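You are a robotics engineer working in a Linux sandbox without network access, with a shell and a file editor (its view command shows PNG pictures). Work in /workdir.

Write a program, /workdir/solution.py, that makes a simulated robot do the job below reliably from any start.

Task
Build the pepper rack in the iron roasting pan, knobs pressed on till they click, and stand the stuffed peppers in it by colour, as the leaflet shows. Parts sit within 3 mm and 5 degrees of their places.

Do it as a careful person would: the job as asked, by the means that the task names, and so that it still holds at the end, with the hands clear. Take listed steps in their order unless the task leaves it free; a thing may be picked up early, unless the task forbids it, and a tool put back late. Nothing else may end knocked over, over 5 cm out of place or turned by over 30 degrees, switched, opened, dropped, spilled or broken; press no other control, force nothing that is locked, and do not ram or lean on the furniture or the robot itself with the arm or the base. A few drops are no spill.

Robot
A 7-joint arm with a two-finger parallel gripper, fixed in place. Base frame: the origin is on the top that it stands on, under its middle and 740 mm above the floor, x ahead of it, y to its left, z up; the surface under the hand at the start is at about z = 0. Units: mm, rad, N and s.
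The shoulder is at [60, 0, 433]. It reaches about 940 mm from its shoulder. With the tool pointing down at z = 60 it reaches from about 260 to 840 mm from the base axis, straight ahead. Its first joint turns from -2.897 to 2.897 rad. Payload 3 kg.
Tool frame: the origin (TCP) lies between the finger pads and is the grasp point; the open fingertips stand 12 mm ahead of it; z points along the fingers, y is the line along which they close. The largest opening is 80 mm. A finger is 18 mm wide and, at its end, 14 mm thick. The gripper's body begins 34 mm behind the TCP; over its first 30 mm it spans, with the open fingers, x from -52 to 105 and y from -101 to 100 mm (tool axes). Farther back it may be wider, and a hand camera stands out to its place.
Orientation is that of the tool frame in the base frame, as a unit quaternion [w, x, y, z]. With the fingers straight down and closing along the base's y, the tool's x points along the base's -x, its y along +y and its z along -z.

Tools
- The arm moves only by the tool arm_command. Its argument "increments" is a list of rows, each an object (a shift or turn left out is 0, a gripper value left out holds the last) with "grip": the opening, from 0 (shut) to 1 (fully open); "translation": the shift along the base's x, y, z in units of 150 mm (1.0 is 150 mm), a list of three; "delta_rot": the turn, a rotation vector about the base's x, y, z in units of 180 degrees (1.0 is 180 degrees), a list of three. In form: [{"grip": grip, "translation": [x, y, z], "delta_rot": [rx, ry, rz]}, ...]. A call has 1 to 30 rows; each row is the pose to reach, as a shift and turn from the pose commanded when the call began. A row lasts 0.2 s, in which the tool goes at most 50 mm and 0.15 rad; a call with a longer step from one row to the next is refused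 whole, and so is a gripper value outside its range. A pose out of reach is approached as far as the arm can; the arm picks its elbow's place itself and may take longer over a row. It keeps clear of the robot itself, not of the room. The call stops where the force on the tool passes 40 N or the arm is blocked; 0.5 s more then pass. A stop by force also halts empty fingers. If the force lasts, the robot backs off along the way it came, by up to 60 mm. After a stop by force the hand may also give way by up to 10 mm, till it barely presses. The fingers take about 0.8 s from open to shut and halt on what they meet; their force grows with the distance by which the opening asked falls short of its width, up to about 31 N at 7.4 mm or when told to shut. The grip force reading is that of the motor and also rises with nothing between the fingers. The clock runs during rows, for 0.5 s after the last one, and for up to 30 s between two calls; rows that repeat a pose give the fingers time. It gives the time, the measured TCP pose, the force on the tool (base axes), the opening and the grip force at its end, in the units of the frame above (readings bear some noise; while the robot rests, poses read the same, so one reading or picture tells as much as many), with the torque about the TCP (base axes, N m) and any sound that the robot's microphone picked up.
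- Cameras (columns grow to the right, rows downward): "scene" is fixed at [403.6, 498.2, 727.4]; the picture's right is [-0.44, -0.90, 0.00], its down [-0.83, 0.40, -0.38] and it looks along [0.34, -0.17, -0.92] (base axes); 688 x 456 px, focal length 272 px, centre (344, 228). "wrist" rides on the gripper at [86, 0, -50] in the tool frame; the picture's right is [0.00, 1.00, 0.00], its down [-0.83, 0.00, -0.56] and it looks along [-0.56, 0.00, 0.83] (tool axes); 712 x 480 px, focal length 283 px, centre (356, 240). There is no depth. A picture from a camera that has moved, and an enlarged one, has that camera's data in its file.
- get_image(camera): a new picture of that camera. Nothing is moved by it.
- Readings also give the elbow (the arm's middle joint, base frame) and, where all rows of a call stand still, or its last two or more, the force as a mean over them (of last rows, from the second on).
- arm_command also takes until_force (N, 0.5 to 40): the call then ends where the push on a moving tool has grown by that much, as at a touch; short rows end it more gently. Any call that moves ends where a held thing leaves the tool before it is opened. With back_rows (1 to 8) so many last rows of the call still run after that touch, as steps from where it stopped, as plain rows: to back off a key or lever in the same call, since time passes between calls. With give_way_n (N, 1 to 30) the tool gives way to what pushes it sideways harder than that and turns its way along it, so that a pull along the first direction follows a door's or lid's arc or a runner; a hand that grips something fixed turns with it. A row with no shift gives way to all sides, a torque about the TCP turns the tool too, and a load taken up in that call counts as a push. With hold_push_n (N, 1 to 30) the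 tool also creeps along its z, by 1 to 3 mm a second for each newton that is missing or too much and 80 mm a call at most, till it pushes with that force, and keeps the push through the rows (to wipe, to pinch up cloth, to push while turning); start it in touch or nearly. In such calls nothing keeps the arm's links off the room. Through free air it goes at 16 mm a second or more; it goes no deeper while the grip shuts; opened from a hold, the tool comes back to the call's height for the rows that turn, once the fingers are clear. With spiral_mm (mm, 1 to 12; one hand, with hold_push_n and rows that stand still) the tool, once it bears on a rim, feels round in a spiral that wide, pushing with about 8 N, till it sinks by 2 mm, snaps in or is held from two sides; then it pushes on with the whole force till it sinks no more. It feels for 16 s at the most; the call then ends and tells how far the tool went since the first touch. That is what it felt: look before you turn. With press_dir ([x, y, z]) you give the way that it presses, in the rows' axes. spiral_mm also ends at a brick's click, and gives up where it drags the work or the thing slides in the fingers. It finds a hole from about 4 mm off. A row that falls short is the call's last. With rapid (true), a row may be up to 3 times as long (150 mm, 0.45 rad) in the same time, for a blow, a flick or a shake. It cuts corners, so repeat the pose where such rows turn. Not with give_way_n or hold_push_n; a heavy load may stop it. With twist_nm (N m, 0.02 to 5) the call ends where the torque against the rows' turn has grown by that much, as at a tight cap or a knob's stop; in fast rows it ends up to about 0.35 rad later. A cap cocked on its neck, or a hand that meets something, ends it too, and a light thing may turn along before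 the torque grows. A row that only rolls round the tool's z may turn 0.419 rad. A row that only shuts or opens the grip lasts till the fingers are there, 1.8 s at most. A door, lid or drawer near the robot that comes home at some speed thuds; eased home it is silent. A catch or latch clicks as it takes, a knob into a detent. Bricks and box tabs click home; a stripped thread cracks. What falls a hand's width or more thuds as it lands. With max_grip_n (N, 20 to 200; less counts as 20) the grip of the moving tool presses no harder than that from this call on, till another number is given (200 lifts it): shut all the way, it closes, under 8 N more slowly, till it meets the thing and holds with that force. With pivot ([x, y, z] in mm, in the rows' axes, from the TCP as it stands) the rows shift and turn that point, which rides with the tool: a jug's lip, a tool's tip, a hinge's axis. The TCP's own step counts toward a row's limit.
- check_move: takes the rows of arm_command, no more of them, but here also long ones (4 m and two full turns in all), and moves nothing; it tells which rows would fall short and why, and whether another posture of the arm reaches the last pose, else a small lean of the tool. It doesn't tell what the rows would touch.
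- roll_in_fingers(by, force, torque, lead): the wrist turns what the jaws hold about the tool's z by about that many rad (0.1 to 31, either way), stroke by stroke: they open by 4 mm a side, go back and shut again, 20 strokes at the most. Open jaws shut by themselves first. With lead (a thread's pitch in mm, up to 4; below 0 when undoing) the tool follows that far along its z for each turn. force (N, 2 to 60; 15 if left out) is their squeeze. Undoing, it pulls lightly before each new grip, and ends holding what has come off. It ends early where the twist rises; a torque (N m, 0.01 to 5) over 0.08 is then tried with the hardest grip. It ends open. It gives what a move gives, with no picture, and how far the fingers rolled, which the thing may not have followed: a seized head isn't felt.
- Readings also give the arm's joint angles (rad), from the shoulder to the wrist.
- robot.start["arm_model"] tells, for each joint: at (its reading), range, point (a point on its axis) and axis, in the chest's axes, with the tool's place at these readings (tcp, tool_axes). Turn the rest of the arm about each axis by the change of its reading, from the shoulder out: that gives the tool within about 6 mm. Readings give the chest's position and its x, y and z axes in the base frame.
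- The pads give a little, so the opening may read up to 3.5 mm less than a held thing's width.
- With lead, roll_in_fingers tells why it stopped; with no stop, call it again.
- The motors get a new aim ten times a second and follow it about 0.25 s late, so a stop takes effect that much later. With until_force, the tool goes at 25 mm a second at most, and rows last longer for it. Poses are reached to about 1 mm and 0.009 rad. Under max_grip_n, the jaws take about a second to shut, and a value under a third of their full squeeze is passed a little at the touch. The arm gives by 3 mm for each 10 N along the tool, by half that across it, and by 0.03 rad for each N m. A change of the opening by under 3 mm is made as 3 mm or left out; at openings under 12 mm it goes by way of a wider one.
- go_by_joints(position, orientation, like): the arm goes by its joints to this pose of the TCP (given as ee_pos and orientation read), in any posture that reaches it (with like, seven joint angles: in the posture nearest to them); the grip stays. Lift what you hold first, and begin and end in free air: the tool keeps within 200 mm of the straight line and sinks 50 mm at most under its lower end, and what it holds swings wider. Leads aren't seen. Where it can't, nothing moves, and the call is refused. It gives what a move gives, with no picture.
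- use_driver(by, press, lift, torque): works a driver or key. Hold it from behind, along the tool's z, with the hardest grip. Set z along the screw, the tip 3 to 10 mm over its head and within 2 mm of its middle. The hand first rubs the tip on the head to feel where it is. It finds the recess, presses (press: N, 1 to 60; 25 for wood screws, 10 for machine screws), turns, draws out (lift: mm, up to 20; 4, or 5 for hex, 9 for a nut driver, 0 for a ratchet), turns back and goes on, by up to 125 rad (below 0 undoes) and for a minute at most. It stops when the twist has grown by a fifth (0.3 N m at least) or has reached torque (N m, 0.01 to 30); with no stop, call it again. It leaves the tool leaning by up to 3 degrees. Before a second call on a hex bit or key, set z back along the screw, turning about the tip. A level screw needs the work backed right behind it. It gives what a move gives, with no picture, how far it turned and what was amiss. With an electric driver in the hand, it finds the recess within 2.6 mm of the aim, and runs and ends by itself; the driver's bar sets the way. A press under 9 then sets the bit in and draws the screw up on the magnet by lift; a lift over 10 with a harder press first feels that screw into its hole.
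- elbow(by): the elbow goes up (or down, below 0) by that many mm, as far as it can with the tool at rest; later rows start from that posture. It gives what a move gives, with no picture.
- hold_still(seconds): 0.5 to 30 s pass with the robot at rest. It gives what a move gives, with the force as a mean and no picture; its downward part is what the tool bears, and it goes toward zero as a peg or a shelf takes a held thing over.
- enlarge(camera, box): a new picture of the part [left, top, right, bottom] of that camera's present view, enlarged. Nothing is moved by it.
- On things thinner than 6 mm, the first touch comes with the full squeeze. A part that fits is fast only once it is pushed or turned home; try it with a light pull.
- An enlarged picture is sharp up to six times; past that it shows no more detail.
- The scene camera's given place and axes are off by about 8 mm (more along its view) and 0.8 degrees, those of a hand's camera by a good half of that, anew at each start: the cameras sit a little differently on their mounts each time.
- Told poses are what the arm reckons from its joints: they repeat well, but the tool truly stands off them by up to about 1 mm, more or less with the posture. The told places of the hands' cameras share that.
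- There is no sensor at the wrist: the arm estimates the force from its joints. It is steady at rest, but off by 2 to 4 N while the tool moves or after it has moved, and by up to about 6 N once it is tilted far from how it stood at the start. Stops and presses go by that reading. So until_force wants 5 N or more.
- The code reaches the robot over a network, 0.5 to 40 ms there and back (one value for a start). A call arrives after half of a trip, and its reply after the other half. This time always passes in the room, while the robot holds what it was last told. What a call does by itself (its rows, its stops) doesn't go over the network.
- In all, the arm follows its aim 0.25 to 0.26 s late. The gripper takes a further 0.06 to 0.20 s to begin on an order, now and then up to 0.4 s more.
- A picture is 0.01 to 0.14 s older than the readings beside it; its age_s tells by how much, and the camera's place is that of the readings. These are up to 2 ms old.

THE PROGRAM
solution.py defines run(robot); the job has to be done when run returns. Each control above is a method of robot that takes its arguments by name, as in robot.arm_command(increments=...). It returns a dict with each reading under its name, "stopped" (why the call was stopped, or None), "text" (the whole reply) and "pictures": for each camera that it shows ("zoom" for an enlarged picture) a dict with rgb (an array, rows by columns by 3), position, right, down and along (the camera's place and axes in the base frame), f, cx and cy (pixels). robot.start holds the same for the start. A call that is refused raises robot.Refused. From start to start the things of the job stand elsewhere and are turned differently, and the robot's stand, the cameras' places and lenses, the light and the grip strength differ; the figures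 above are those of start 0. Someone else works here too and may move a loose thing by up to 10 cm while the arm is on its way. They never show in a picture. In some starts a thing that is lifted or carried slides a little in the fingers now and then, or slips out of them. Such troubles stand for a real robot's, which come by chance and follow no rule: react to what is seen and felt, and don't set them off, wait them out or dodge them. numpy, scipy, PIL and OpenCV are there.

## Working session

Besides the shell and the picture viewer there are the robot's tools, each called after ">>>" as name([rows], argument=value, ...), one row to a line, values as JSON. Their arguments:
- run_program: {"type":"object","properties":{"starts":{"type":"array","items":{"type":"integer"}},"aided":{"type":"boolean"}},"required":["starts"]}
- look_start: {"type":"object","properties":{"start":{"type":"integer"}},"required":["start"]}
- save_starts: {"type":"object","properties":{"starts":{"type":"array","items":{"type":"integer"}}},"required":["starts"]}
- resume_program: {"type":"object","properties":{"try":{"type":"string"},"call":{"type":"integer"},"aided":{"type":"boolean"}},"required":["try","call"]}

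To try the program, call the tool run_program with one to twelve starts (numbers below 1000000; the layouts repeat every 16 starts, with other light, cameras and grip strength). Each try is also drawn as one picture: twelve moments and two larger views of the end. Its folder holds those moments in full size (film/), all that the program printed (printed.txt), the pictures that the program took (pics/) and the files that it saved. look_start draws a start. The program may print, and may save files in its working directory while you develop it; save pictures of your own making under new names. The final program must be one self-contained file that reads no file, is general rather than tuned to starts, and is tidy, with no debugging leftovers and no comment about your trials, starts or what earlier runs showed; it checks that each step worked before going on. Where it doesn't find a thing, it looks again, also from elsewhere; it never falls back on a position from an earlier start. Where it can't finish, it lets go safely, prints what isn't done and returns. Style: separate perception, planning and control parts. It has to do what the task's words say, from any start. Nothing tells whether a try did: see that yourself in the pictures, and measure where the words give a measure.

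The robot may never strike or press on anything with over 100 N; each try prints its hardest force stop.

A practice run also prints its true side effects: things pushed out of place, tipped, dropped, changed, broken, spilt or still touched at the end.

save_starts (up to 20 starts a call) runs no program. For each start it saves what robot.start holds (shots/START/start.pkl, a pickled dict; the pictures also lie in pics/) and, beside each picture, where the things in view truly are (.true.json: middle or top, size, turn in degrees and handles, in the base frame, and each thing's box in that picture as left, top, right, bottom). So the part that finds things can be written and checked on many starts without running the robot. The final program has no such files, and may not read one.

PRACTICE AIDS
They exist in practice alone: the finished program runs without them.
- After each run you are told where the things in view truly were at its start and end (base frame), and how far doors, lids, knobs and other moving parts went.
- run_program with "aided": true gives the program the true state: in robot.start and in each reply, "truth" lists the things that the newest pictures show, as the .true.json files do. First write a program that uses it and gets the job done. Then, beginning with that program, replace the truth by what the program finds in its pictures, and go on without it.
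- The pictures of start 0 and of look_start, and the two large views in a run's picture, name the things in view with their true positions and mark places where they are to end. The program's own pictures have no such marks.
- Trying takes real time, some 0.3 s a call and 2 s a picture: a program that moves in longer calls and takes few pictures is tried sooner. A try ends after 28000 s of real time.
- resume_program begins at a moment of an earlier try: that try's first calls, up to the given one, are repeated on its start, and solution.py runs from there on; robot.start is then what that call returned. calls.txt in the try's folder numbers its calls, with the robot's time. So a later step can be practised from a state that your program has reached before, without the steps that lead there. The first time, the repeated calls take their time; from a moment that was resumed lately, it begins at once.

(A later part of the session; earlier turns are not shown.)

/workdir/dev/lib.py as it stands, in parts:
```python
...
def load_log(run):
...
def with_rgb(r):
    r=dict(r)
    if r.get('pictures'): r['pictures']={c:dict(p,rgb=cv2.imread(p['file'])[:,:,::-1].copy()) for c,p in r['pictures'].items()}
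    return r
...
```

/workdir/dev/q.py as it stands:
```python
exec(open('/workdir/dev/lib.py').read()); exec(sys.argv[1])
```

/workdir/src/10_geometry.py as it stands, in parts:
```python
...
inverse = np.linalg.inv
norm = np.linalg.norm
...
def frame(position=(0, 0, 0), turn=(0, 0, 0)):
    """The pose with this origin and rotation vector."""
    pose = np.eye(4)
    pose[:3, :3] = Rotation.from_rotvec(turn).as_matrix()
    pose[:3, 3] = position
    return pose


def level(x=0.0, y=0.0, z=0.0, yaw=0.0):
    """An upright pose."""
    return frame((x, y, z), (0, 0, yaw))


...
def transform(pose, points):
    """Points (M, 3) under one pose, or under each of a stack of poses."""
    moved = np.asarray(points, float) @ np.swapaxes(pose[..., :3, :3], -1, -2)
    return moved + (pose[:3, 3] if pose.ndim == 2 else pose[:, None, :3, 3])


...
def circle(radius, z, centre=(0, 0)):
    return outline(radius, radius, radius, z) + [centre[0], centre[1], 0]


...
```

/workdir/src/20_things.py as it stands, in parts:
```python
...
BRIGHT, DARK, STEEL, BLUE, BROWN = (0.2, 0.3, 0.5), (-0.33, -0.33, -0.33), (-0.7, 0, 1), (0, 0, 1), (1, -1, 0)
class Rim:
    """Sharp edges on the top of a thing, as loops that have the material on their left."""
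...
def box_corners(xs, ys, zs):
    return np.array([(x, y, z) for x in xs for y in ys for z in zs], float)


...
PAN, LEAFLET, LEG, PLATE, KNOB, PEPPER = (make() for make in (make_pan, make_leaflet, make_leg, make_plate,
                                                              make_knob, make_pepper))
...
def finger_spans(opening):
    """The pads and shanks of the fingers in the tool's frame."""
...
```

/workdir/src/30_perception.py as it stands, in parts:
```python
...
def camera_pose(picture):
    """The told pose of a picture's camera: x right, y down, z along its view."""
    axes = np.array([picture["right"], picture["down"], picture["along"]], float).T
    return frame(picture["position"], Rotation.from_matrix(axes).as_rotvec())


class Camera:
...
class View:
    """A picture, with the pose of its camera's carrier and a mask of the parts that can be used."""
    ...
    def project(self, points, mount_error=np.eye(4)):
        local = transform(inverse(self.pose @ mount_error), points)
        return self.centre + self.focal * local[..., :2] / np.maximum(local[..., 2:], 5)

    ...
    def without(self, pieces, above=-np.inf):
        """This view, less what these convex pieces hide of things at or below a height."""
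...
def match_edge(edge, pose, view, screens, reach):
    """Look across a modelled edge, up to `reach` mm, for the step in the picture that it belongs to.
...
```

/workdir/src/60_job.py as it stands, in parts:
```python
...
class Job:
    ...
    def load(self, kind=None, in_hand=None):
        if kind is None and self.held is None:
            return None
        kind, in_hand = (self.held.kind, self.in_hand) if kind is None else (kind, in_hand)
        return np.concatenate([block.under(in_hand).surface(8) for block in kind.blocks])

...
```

```bash
cd /workdir && python dev/q.py "
l=load_log('014_start1'); print(l[17][2]['text'][:300], l[15][2]['joint angles'])
print([r['text'][:200] for n,k,r in load_log('014_start10') if n=='elbow'][:1], [(round(a[2].get('joint angles',[0,0,0])[2],2),r.get('joint angles',[0,0,0])[2]) for a,(n,k,r) in zip(l,l[1:]) if n=='elbow'])
for s in (0,3,10,15):
  l=load_log(f'014_start{s}/'[:-1]+'') ; J=[(n,r['joint angles'][2]) for n,k,r in l if 'joint angles' in r]; print(s,[(a[1],b[1]) for a,b in zip(J,J[1:]) if b[0]=='elbow'][:8], max(abs(j) for n,j in J))
" 2>&1 | cut -c1-700; grep -h "in hand" runs/014_start*/out.txt | wc -l;  grep -h "refused\|no route\|viewpoint" runs/014_start{0,3,5,10,15}/out.txt | wc -l
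```

```text
time_s: 27.6
ee_pos: [195.3, 290.0, 260.2]
orientation: [-0.182, -0.524, 0.824, -0.115]
wrist_force: [-0.8, 0.1, 0.1]
moment: [0.14, 0.14, 0.02]
gripper_width: 79.9
finger_force: 0.2
joint angles: [0.623, -0.138, 0.52, 2.667, 0.077, 1.033, -0.063]
elbow: [58.1, 48.9, 756.0]
out of reach, approached  [0.625, -0.138, 0.522, 2.667, 0.075, 1.033, -0.063]
[] [(0, 0.52), (0, 0.52), (0, 0.52), (0, 0.52)]
0 [(-0.745, -0.468)] 1.054
3 [(-0.604, -0.604), (-0.696, -0.311), (0.529, 0.358)] 0.696
10 [] 0.819
15 [(-0.909, -0.909), (-0.82, -0.82), (-0.579, -0.244)] 1.175
177
1
```

```bash
cd /workdir && sed -i 's|run=glob.glob(f./workdir/runs/{run}\*.)\[0\] if ./. not in run else run|run="/workdir/runs/"+run|' dev/lib.py && grep -n "^    run=" dev/lib.py && python dev/q.py "
l=load_log('014_start1'); print(l[17][2]['text'][150:700]); print(l[18][2]['text'][:300]); print(l[20][2]['text'][:300])
l=load_log('014_start3'); print([r.get('refused') or r['text'][200:500] for n,k,r in l if n=='elbow'][:1])
ims=[]
for r,i in(('014_start0',38),('014_start3',39),('014_start5',41),('014_start5',172)):
    p=list(load_log(r)[i][2]['pictures'].values())[0]; ims.append(cv2.imread(p['file']))
sheet(ims,2)
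"
```

```text
20:    run="/workdir/runs/"+run
er_width: 79.9
finger_force: 0.2
joint angles: [0.623, -0.138, 0.52, 2.667, 0.077, 1.033, -0.063]
elbow: [58.1, 48.9, 756.0]
out of reach, approached as far as the arm can: row 1
chest position: [-0.1, -0.1, 433.1]
chest axes: [[1.0, 0.0, 0.0], [0.0, 1.0, 0.0], [0.0, 0.0, 1.0]]
would fall short: row 24, 25, 26, 27, 28, 29 (row 24: joint 5, 6 at its end (1 is at the shoulder); short by 5.0 mm and 0.716 rad; another posture of the arm reaches the last pose)
would fall short: row 23, 24, 25, 26, 27, 28, 29, 30 (row 23: joint 2, 7 at its end (1 is at the shoulder); short by 13.0 mm and 0.89 rad; another posture of the arm reaches the last pose)
['43, -0.143, -0.604, 2.665, -0.087, 1.033, 0.073]\nelbow: [54.8, -51.0, 756.1]\nout of reach, approached as far as the arm can: row 1\nchest position: [-0.0, -0.0, 433.0]\nchest axes: [[1.0, 0.0, 0.0], [0.0, 1.0, 0.0], [0.0, 0.0, 1.0]]']
```

View /workdir/m0.png

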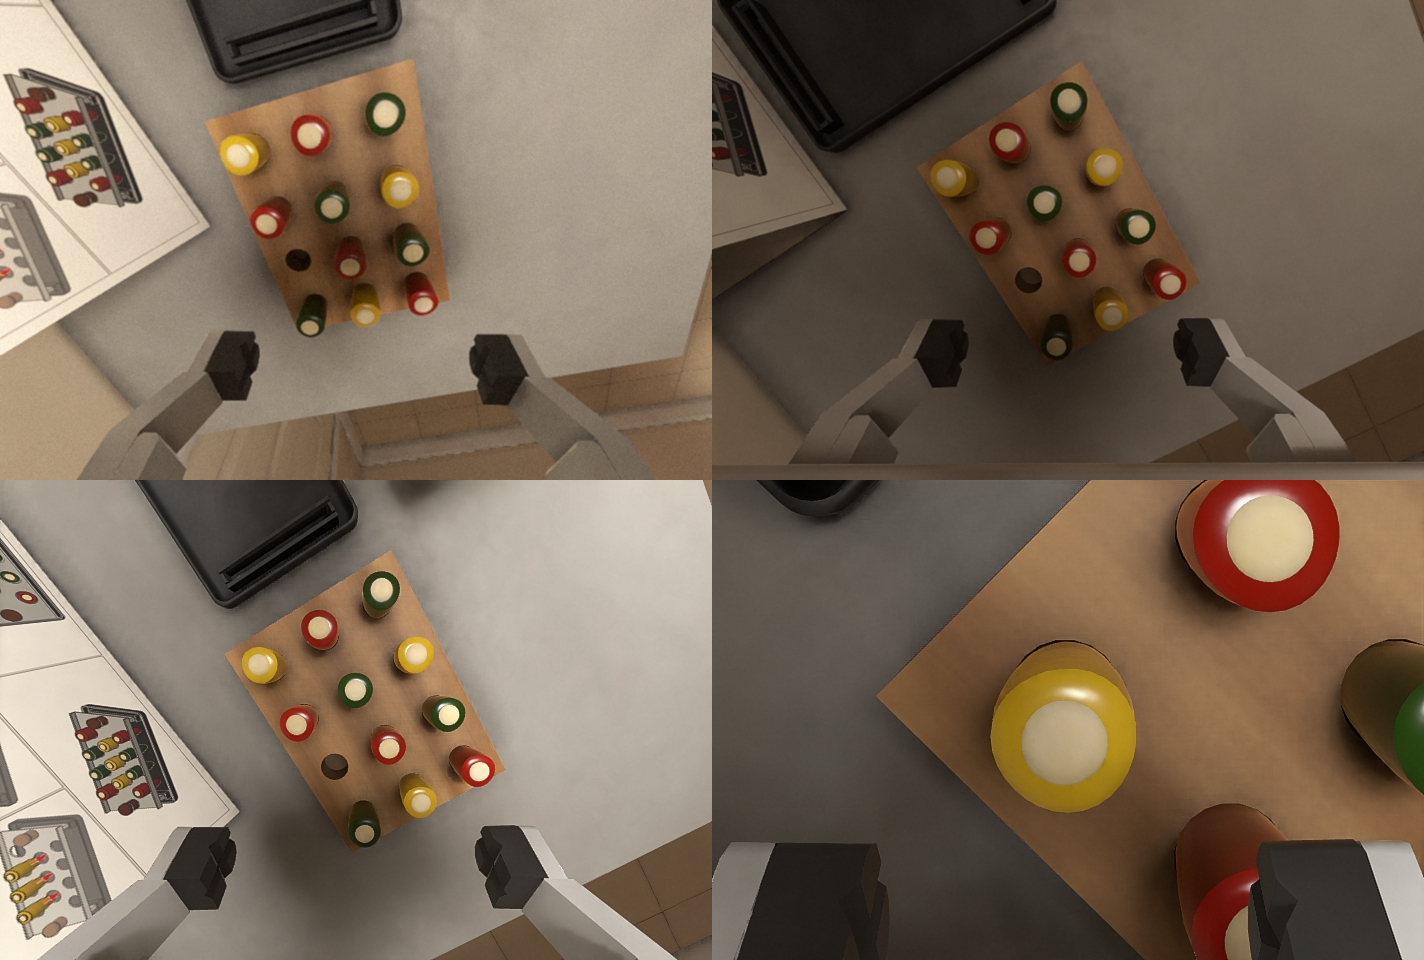

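```bash
cd /workdir && cat >> dev/lib.py <<'EOF'
_LOGS={}
def L(run):
    if run not in _LOGS: _LOGS[run]=load_log(run)
    return _LOGS[run]
def last_reading(run,i):
    return next(r for n,k,r in L(run)[i::-1] if 'ee_pos' in r)
def told_mount(run):
    s=L(run)[0][2]; tool=frame(s['ee_pos'],Rotation.from_matrix(np.transpose(s['arm_model']['tool_axes'])).as_rotvec())
    return inverse(tool)@camera_pose(s['pictures']['wrist'])
def view_at(run,i,mount):
    p=list(with_rgb(L(run)[i][2])['pictures'].values())[0]; r=last_reading(run,i)
    tool=camera_pose(p)@inverse(told_mount(run)); tool[:3,3]=r['ee_pos']
    return View(p,Camera(mount),tool).without([transform(tool,box_corners(*s)) for s in finger_spans(r['gripper_width'])])
def dev_of(run): return pickle.load(open(f'/workdir/runs/{run}/dev.pkl','rb'))
KINDS={k.name:k for k in(LEG,PLATE,KNOB,PEPPER)}
EOF
python dev/q.py "
ims=[]
for run in('014_start0','014_start3','014_start5','014_start15'):
    D=[d for d in dev_of(run) if d[1]=='leg']
    for i,k,ih,m,o,tool in (D[0],D[2],D[5]):
        v=view_at(run,i,m); ims.append(label(draw(v,[(LEG.edges_in_hand,v.carrier@ih)],(600,404)),f'{run} {i}'))
sheet(ims,3)
"
```

```text
(no output)
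```

View /workdir/m0.png

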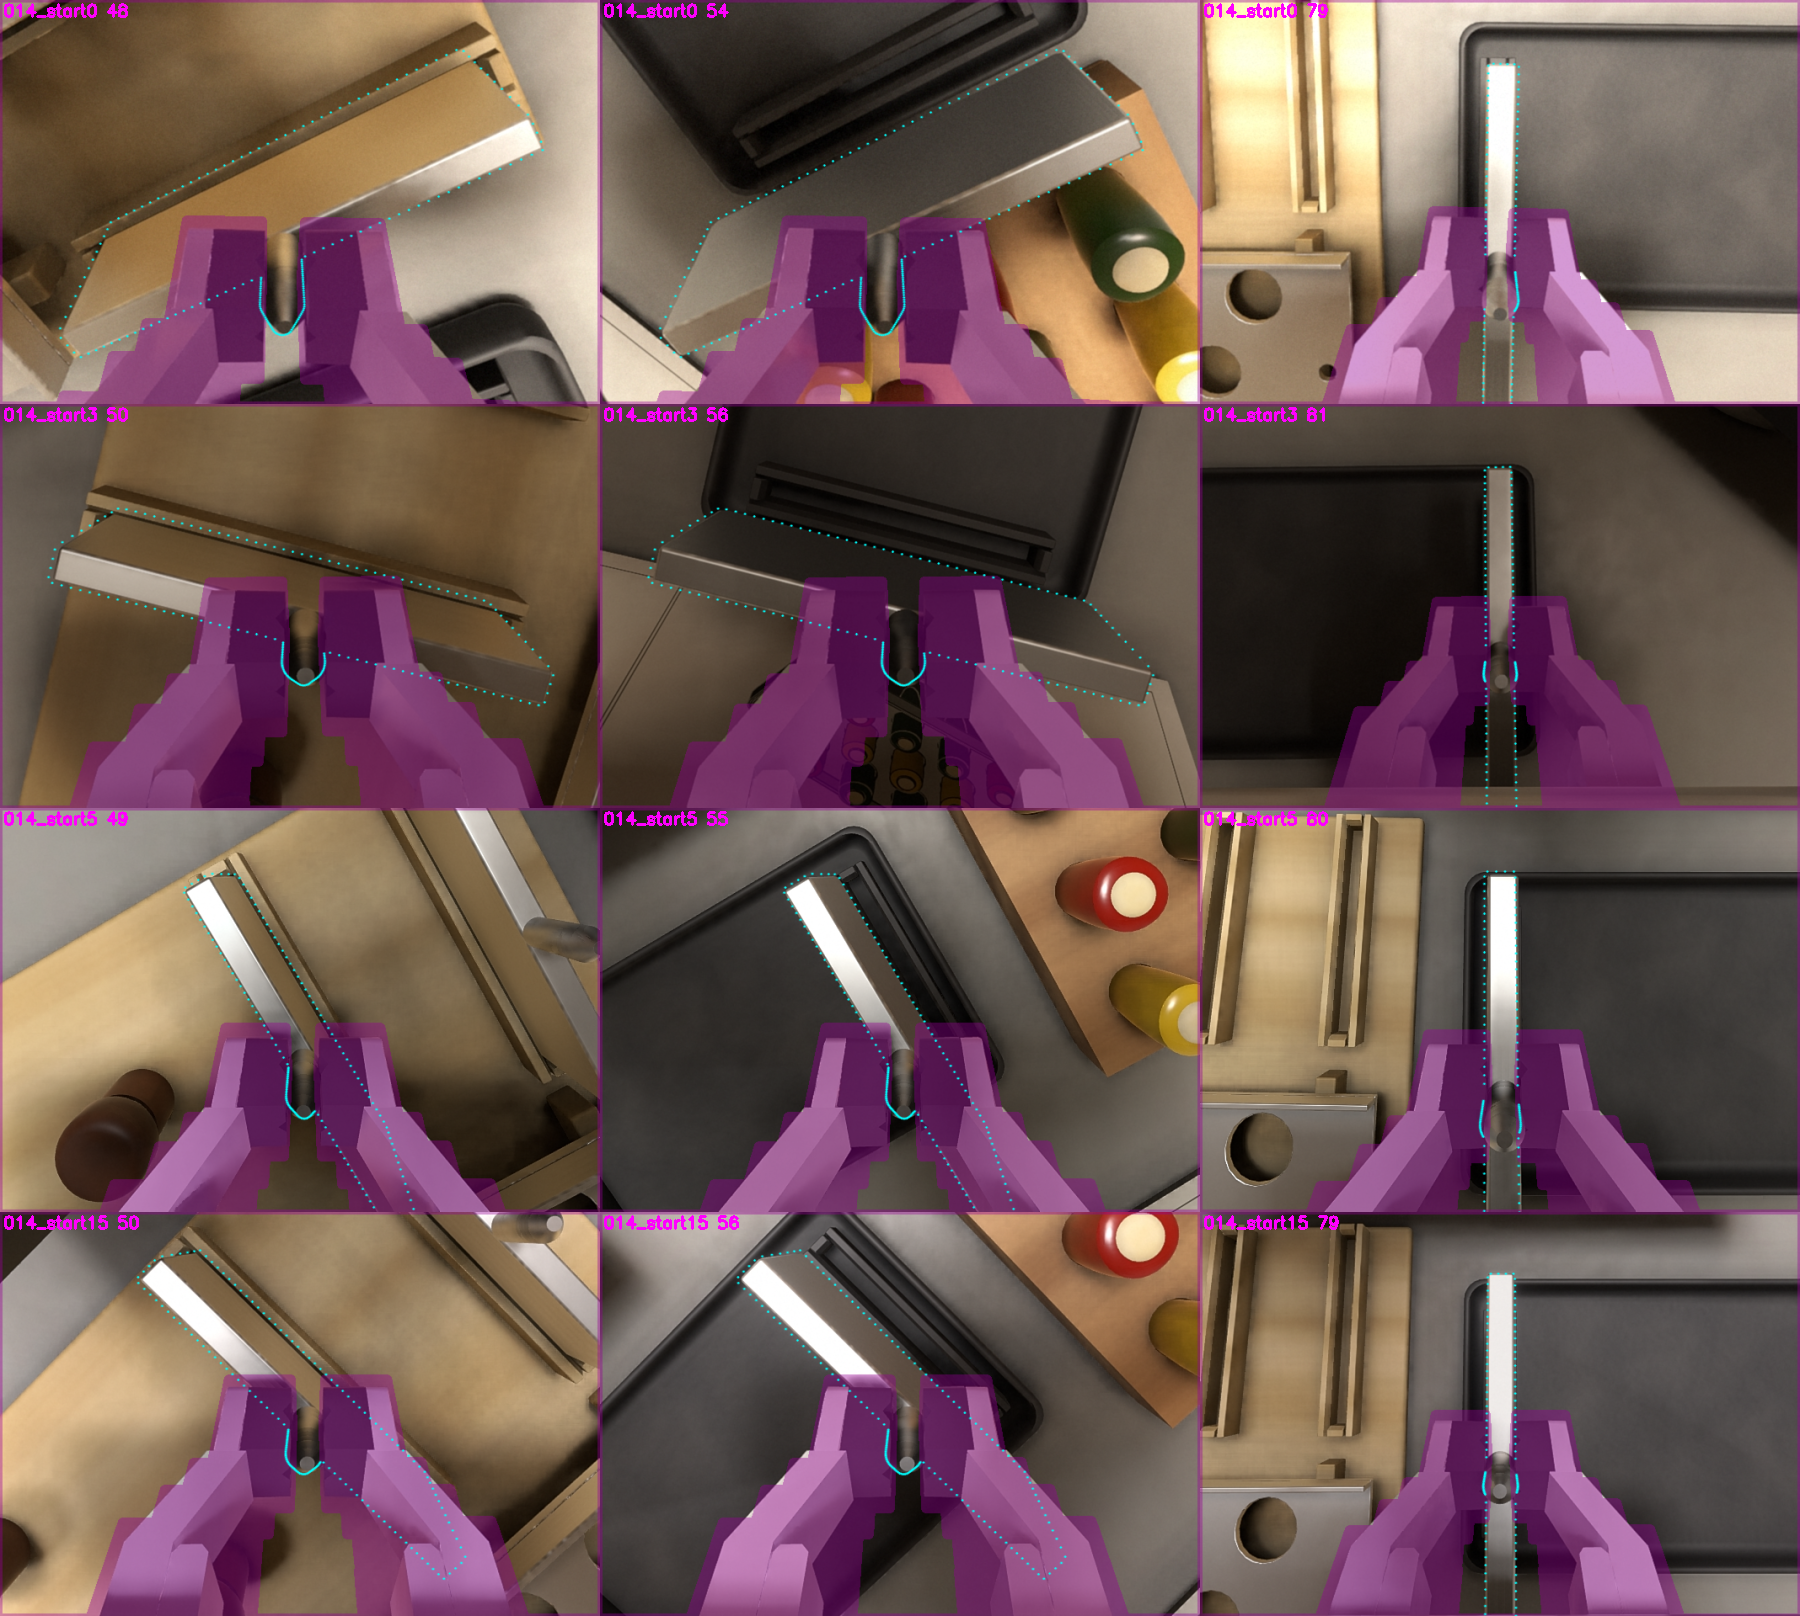

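```bash
cd /workdir && cat > dev/stats.py <<'EOF'
import re,sys,glob,numpy as np
np.set_printoptions(suppress=True,precision=2,linewidth=170)
num=lambda s:[float(x) for x in re.findall(r'-?\d+\.?\d*(?:e-?\d+)?',s)]
S={}
for f in sorted(sum((glob.glob(f'/workdir/runs/{a}/out.txt') for a in sys.argv[1:]),[])):
    kind=None; H=[]
    for ln in open(f):
        m=re.match(r'\[(\d+)\] (.*)',ln)
        if not m: continue
        t=m[2]
        k=re.match(r'(?:\w+ )?(leg|plate|knob|pepper) \d',t)
        if k: kind=k[1]; H=[]; col=t.split()[0]
        if t.startswith(' in hand'):
            v=np.array(num(t)); H.append(v); S.setdefault(('hand',kind),[]).append(v[[0,2,3,4,5,6]])
            if len(H)>1 and kind!='leg' and (abs(v-H[-2])[2:7]>[1.2,1,1.5,2,2.5]).any(): print(f.split('/')[3],m[1],kind,H[-2][[0,2,3,4,5,6]],v[[0,2,3,4,5,6]])
        if t.startswith(' see'): S.setdefault(('see','pan' if 'pan' in t else col),[]).append(np.array(num(t))[[0,1,2,3,4]])
        if t.startswith(' seated'): S.setdefault(('seated',kind),[]).append(num(t)[:3])
        if t.startswith(' check'): S.setdefault(('check',col),[]).append(num(t))
for k,v in sorted(S.items()): v=np.array(v); print(k,len(v),'mean',v.mean(0),'sd',v.std(0),'min',v.min(0),'max',v.max(0))
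EOF
python dev/stats.py '014_*' | cut -c1-230
```

```text
014_start0 129 knob [ 1.  -0.9  0.6  1.1  0.  -0.8] [ 0.97 -3.9   0.4   2.5   0.7  -5.9 ]
014_start0 176 pepper [ 0.78 -1.3  -0.4   0.2   0.5  -3.  ] [ 0.91  0.3  -0.2  -0.1  -0.2   0.8 ]
014_start0 199 pepper [ 0.9 -0.5  0.4  0.1 -0.5 -1.3] [ 0.92  0.4   0.2  -0.1   0.3   1.4 ]
014_start0 249 pepper [ 0.83 -0.8   0.8   0.2  -0.6  -0.9 ] [ 0.91  1.2   0.7  -0.1  -0.2   2.  ]
014_start0 277 pepper [ 0.93 -1.    0.    0.6   0.1   0.8 ] [ 0.94  0.9  -0.   -0.4   0.3   1.  ]
014_start10 176 pepper [ 0.65 -1.8   0.5   2.1   0.7  -3.9 ] [0.84 1.1  0.6  0.1  0.2  1.3 ]
014_start10 251 pepper [ 0.86  4.4  -0.6  -2.1   0.5   6.7 ] [ 0.95  3.9  -0.7  -2.3   0.8   3.3 ]
014_start10 254 pepper [ 0.95  3.9  -0.7  -2.3   0.8   3.3 ] [ 0.96  2.3  -0.5  -2.    0.1   2.3 ]
014_start10 276 pepper [ 0.68 -1.8  -0.1   2.2   0.9  -4.7 ] [ 0.93 -0.   -0.1   1.4   0.7   0.6 ]
014_start10 326 pepper [ 0.66 -1.9  -0.3   2.6   1.4  -5.2 ] [ 0.93  0.2  -0.2   1.5   0.6   0.6 ]
014_start10 351 pepper [ 0.78  2.5   0.3  -1.4   0.    1.9 ] [ 0.93  3.7  -0.1  -2.8   0.8   3.3 ]
014_start10 401 pepper [ 0.77  0.    0.1   1.3   0.6  -0.8 ] [ 0.89  1.8   0.1  -0.4   0.6   1.9 ]
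014_start10 426 pepper [ 0.85  1.   -0.   -0.8   0.2  -0.6 ] [ 0.91  1.9  -0.1  -1.    0.2   2.  ]
014_start15 201 pepper [ 0.71 -1.3   0.3   3.2  -1.   -2.6 ] [ 0.91  0.7  -0.2   1.1   0.4   1.2 ]
014_start15 249 pepper [ 0.69 -2.6  -0.7   3.1   1.2  -3.  ] [ 0.86  0.2  -0.7   0.5   0.9   1.3 ]
014_start15 252 pepper [ 0.86  0.2  -0.7   0.5   0.9   1.3 ] [ 0.84 -1.7  -0.    2.3  -0.4  -1.3 ]
014_start15 274 pepper [ 0.73 -3.4  -0.6   2.5   1.5  -5.8 ] [ 0.94  1.1  -0.9   0.1   1.4   1.3 ]
014_start15 323 pepper [ 0.71 -3.7  -0.    2.3  -0.6  -7.4 ] [ 0.86 -0.4  -0.3   0.8   0.5  -0.  ]
014_start15 326 pepper [ 0.86 -0.4  -0.3   0.8   0.5  -0.  ] [ 0.87  2.3  -0.4  -0.9   0.5   2.6 ]
014_start15 371 pepper [ 0.72 -2.8  -1.1   3.3   2.8  -2.9 ] [ 0.84 -0.9  -0.7   1.3   1.6   0.7 ]
014_start15 420 pepper [ 0.69 -2.   -0.4   0.2   1.4  -2.8 ] [ 0.93 -0.3  -0.2  -0.3   0.6  -0.2 ]
014_start3 178 pepper [ 0.73 -1.5   0.2   3.   -1.2  -3.1 ] [ 0.99  0.5  -0.3   0.8   0.    0.9 ]
014_start3 204 pepper [ 0.91  1.9  -0.1  -0.6  -0.    1.5 ] [ 0.89 -0.6  -0.    0.4   0.1  -0.4 ]
014_start3 225 pepper [ 0.75 -0.3   1.1   0.7  -1.3  -1.8 ] [ 0.93  2.3   0.7  -0.2   0.3   2.2 ]
014_start3 249 pepper [ 0.76 -1.1   0.7   0.4  -1.   -2.8 ] [ 0.91  0.9   0.5  -0.4  -0.2   0.4 ]
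014_start3 252 pepper [ 0.91  0.9   0.5  -0.4  -0.2   0.4 ] [ 0.94 -0.5   0.5   0.4  -0.5   0.  ]
014_start3 299 pepper [ 0.74 -1.9   0.4   0.6  -0.9  -4.  ] [ 0.89  1.1   0.2  -0.6  -0.3   0.8 ]
014_start3 302 pepper [ 0.89  1.1   0.2  -0.6  -0.3   0.8 ] [ 0.91 -0.4   0.1   0.3   0.1   0.5 ]
014_start5 157 knob [ 1.  -0.7  0.8  0.9  0.3 -0.4] [ 0.98 -3.2   0.8   2.8   0.3  -5.  ]
('check', 'green') 14 mean [ 0.48 19.14 -0.2   0.21] sd [0.07 2.82 0.62 0.37] min [ 0.4 16.  -1.6 -0.3] max [ 0.65 26.    0.7   1.  ]
('check', 'knob') 10 mean [ 0.91 56.7   0.42  0.35] sd [0.07 3.49 0.52 0.46] min [ 0.73 49.   -0.3  -0.4 ] max [ 0.98 61.    1.3   1.1 ]
('check', 'leg') 10 mean [  0.82 108.2    0.12   0.01] sd [ 0.11 12.91  0.48  0.45] min [ 0.63 79.   -0.5  -0.6 ] max [  1.  128.    1.2   0.8]
('check', 'plate') 5 mean [  0.97 164.8   -0.06  -0.06] sd [0.02 4.17 0.12 0.14] min [  0.92 157.    -0.2   -0.3 ] max [  0.99 168.     0.1    0.1 ]
('check', 'red') 8 mean [ 0.43 17.5  -0.23  0.19] sd [0.03 1.41 0.89 0.58] min [ 0.4 16.  -1.8 -0.8] max [ 0.52 21.    1.4   1.  ]
('check', 'yellow') 12 mean [ 0.49 19.75 -0.24  0.11] sd [0.05 2.05 0.52 0.61] min [ 0.42 17.   -0.8  -0.7 ] max [ 0.6 24.   1.2  1. ]
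('hand', 'knob') 30 mean [ 0.98 -0.5   0.23  0.9   0.34 -0.  ] sd [0.04 1.   0.37 0.55 0.63 2.13] min [ 0.82 -3.9  -0.3   0.3  -1.1  -5.9 ] max [1.  0.6 0.8 2.8 2.4 3.9]
('hand', 'leg') 30 mean [ 0.86 -2.63  0.39 -5.29 -0.24 -5.54] sd [0.09 4.53 0.46 6.59 0.78 7.54] min [  0.7 -11.4  -0.2 -17.5  -2.6 -20. ] max [1.  3.  1.4 4.  0.9 6.8]
('hand', 'pepper') 102 mean [ 0.85  0.42 -0.03  0.37  0.33  0.35] sd [0.08 1.43 0.54 1.17 0.78 2.05] min [ 0.65 -3.7  -1.3  -2.8  -2.4  -7.4 ] max [0.99 4.4  1.6  3.3  2.8  6.7 ]
('hand', 'plate') 15 mean [ 0.92 -0.25 -0.05  0.4  -0.09 -0.04] sd [0.03 0.31 0.13 0.09 0.14 0.19] min [ 0.87 -0.6  -0.2   0.3  -0.4  -0.4 ] max [0.96 0.3  0.2  0.6  0.1  0.3 ]
('seated', 'knob') 10 mean [ 0.62  0.16 -0.  ] sd [0.57 0.59 0.29] min [-0.4 -0.8 -0.6] max [1.2 1.  0.4]
('seated', 'leg') 10 mean [ 0.15 -0.04  0.13] sd [0.33 0.19 0.13] min [-0.4 -0.3 -0.1] max [0.7 0.2 0.4]
('seated', 'pepper') 34 mean [ 0.14 -0.01 -0.06] sd [0.46 0.39 0.24] min [-0.9 -0.9 -0.6] max [1.  0.7 0.8]
('seated', 'plate') 5 mean [ 0.06  0.22 -0.38] sd [0.26 0.32 0.27] min [-0.2 -0.1 -0.8] max [ 0.5  0.6 -0.1]
('see', 'green') 14 mean [ 0.47 18.57 -0.45 -0.22  0.  ] sd [0.03 1.18 0.68 0.75 0.  ] min [ 0.4 16.  -1.6 -1.4  0. ] max [ 0.52 21.    0.9   1.1   0.  ]
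('see', 'knob') 10 mean [ 0.95 61.4   0.37  0.04  0.  ] sd [0.03 4.72 0.39 0.48 0.  ] min [ 0.9 55.  -0.3 -0.7  0. ] max [ 1.  70.   0.9  0.9  0. ]
('see', 'leg') 10 mean [  0.89 121.8    0.12   0.43   0.12] sd [ 0.08 11.4   0.28  0.37  0.23] min [ 0.76 97.   -0.3   0.   -0.24] max [  1.   140.     0.6    1.     0.39]
('see', 'pan') 123 mean [  0.88 133.28   0.05   0.03  -0.  ] sd [ 0.1  37.72  0.42  0.47  0.12] min [ 0.6  54.   -0.9  -1.   -0.37] max [  1.   207.     1.5    2.9    0.46]
('see', 'plate') 5 mean [  0.96 164.6    0.22   0.04  -0.01] sd [0.01 1.62 0.12 0.27 0.04] min [  0.95 162.     0.1   -0.4   -0.05] max [  0.98 167.     0.4    0.4    0.05]
('see', 'red') 8 mean [ 0.45 18.12  0.26 -0.3   0.  ] sd [0.04 1.36 1.22 0.76 0.  ] min [ 0.4 16.  -2.2 -1.4  0. ] max [ 0.5 20.   2.2  1.1  0. ]
('see', 'yellow') 13 mean [ 0.43 17.38  0.17 -0.13  0.  ] sd [0.04 1.55 0.9  0.83 0.  ] min [ 0.38 15.   -1.7  -1.4   0.  ] max [ 0.5 20.   2.3  1.6  0. ]
```

```bash
cd /workdir && cat > dev/t8.py <<'EOF'
exec(open('/workdir/dev/lib.py').read())
import re
def events(run,pat):
    for ln in open(f'/workdir/runs/{run}/out.txt'):
        m=re.match(r'\[(\d+)\] +'+pat,ln)
        if m: yield int(m[1]),m
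R={}
for run in('014_start0','014_start3','014_start5','014_start10','014_start15'):
    mount=dev_of(run)[0][3]; P=np.array([t['centre'] for t in L(run)[0][2]['truth']['things'] if 'pepper' in t['name']]) if isinstance(L(run)[0][2]['truth'],dict) else np.array([t['centre'] for t in L(run)[0][2]['truth'] if 'pepper' in t['name']])
    for i,m in events(run,r'see (\w+) pepper'):
        v=view_at(run,i,mount); p=P[norm(P[:,:2]-v.carrier[:2,3],axis=1).argmin()]; T=level(p[0],p[1],5)
        pts,found,n=match_edge(Rim([circle(8.4,70)],60,BLUE),T,v,(),2.0)
        def res(x): return np.nan_to_num(((v.project(transform(T,pts*[x[2]/8.4,x[2]/8.4,1]+[x[0],x[1],0]))-found)*n).sum(1))
        s=least_squares(res,[0,0,8.4],loss='cauchy'); sight=(v.eye-T[:3,3]-[0,0,70]); u=sight[:2]/norm(sight[:2])
        R.setdefault(m[1],[]).append([s.x[2],s.x[:2]@u,np.cross(np.r_[u,0],np.r_[s.x[:2],0])[2],norm(sight[:2])/sight[2],np.median(abs(s.fun))])
for k,v in R.items(): v=np.array(v); print(k,v.mean(0),v.std(0))
v=np.concatenate(list(R.values())); print(np.polyfit(v[:,3],v[:,1],1),np.polyfit(v[:,3],v[:,0],1))
EOF
python dev/t8.py; python dev/q.py "
ims=[]
for run,kind,js in(('014_start0','pepper',(0,2,5)),('014_start10','pepper',(9,11,14)),('014_start15','pepper',(8,11,14)),('014_start5','knob',(2,3,5))):
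    D=[d for d in dev_of(run) if d[1]==kind]
    for j in js:
        i,k,ih,m,o,tool=D[j]; v=view_at(run,i,m); im=draw(v,[(KINDS[k].edges_in_hand,v.carrier@ih)]); ims.append(label(im[40:440,130:580].copy(),f'{run} {i}'))
sheet(ims,3)
"
```

```text
167 [ 8.14  0.6  -0.5   0.45  0.17] [0.02 0.58 0.05 0.2  0.05]
192 [ 8.18  0.46 -0.2   0.5   0.13] [0.01 0.36 0.35 0.18 0.03]
215 [ 8.24  0.46 -0.32  0.35  0.2 ] [0. 0. 0. 0. 0.]
240 [ 8.24  0.43 -0.16  0.52  0.1 ] [0.   0.02 0.49 0.17 0.  ]
265 [ 8.21  0.74 -0.26  0.61  0.11] [0.01 0.25 0.17 0.09 0.02]
288 [ 8.23  0.66 -0.13  0.69  0.1 ] [0. 0. 0. 0. 0.]
169 [ 8.13  0.38 -0.83  0.35  0.14] [0. 0. 0. 0. 0.]
217 [ 8.16  0.85 -0.26  0.61  0.14] [0.04 0.3  0.07 0.1  0.08]
241 [ 8.2   0.93 -0.06  0.66  0.12] [0. 0. 0. 0. 0.]
290 [ 8.19  1.   -0.02  0.65  0.16] [0. 0. 0. 0. 0.]
172 [ 8.12  0.28 -0.02  0.29  0.1 ] [0. 0. 0. 0. 0.]
242 [8.19 0.87 0.17 0.53 0.14] [0. 0. 0. 0. 0.]
267 [ 8.21  0.13 -0.12  0.39  0.09] [0. 0. 0. 0. 0.]
292 [ 8.23 -0.09 -0.2   0.28  0.09] [0. 0. 0. 0. 0.]
317 [8.22 0.08 0.28 0.38 0.09] [0. 0. 0. 0. 0.]
342 [8.2  0.67 0.34 0.3  0.13] [0. 0. 0. 0. 0.]
367 [ 8.19  0.51 -0.45  0.53  0.14] [0. 0. 0. 0. 0.]
392 [8.19 0.83 0.15 0.29 0.15] [0. 0. 0. 0. 0.]
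417 [8.2  0.56 0.35 0.52 0.09] [0. 0. 0. 0. 0.]
289 [ 8.26  0.3  -0.37  0.49  0.06] [0. 0. 0. 0. 0.]
314 [ 8.22  0.56 -0.41  0.48  0.1 ] [0. 0. 0. 0. 0.]
339 [ 8.24  0.76 -0.03  0.25  0.09] [0. 0. 0. 0. 0.]
362 [ 8.24 -0.49  0.37  0.34  0.07] [0. 0. 0. 0. 0.]
387 [ 8.25  0.27 -0.24  0.48  0.08] [0. 0. 0. 0. 0.]
411 [ 8.23  0.65 -0.04  0.65  0.1 ] [0. 0. 0. 0. 0.]
[ 1.35 -0.12] [-0.01  8.2 ]
```

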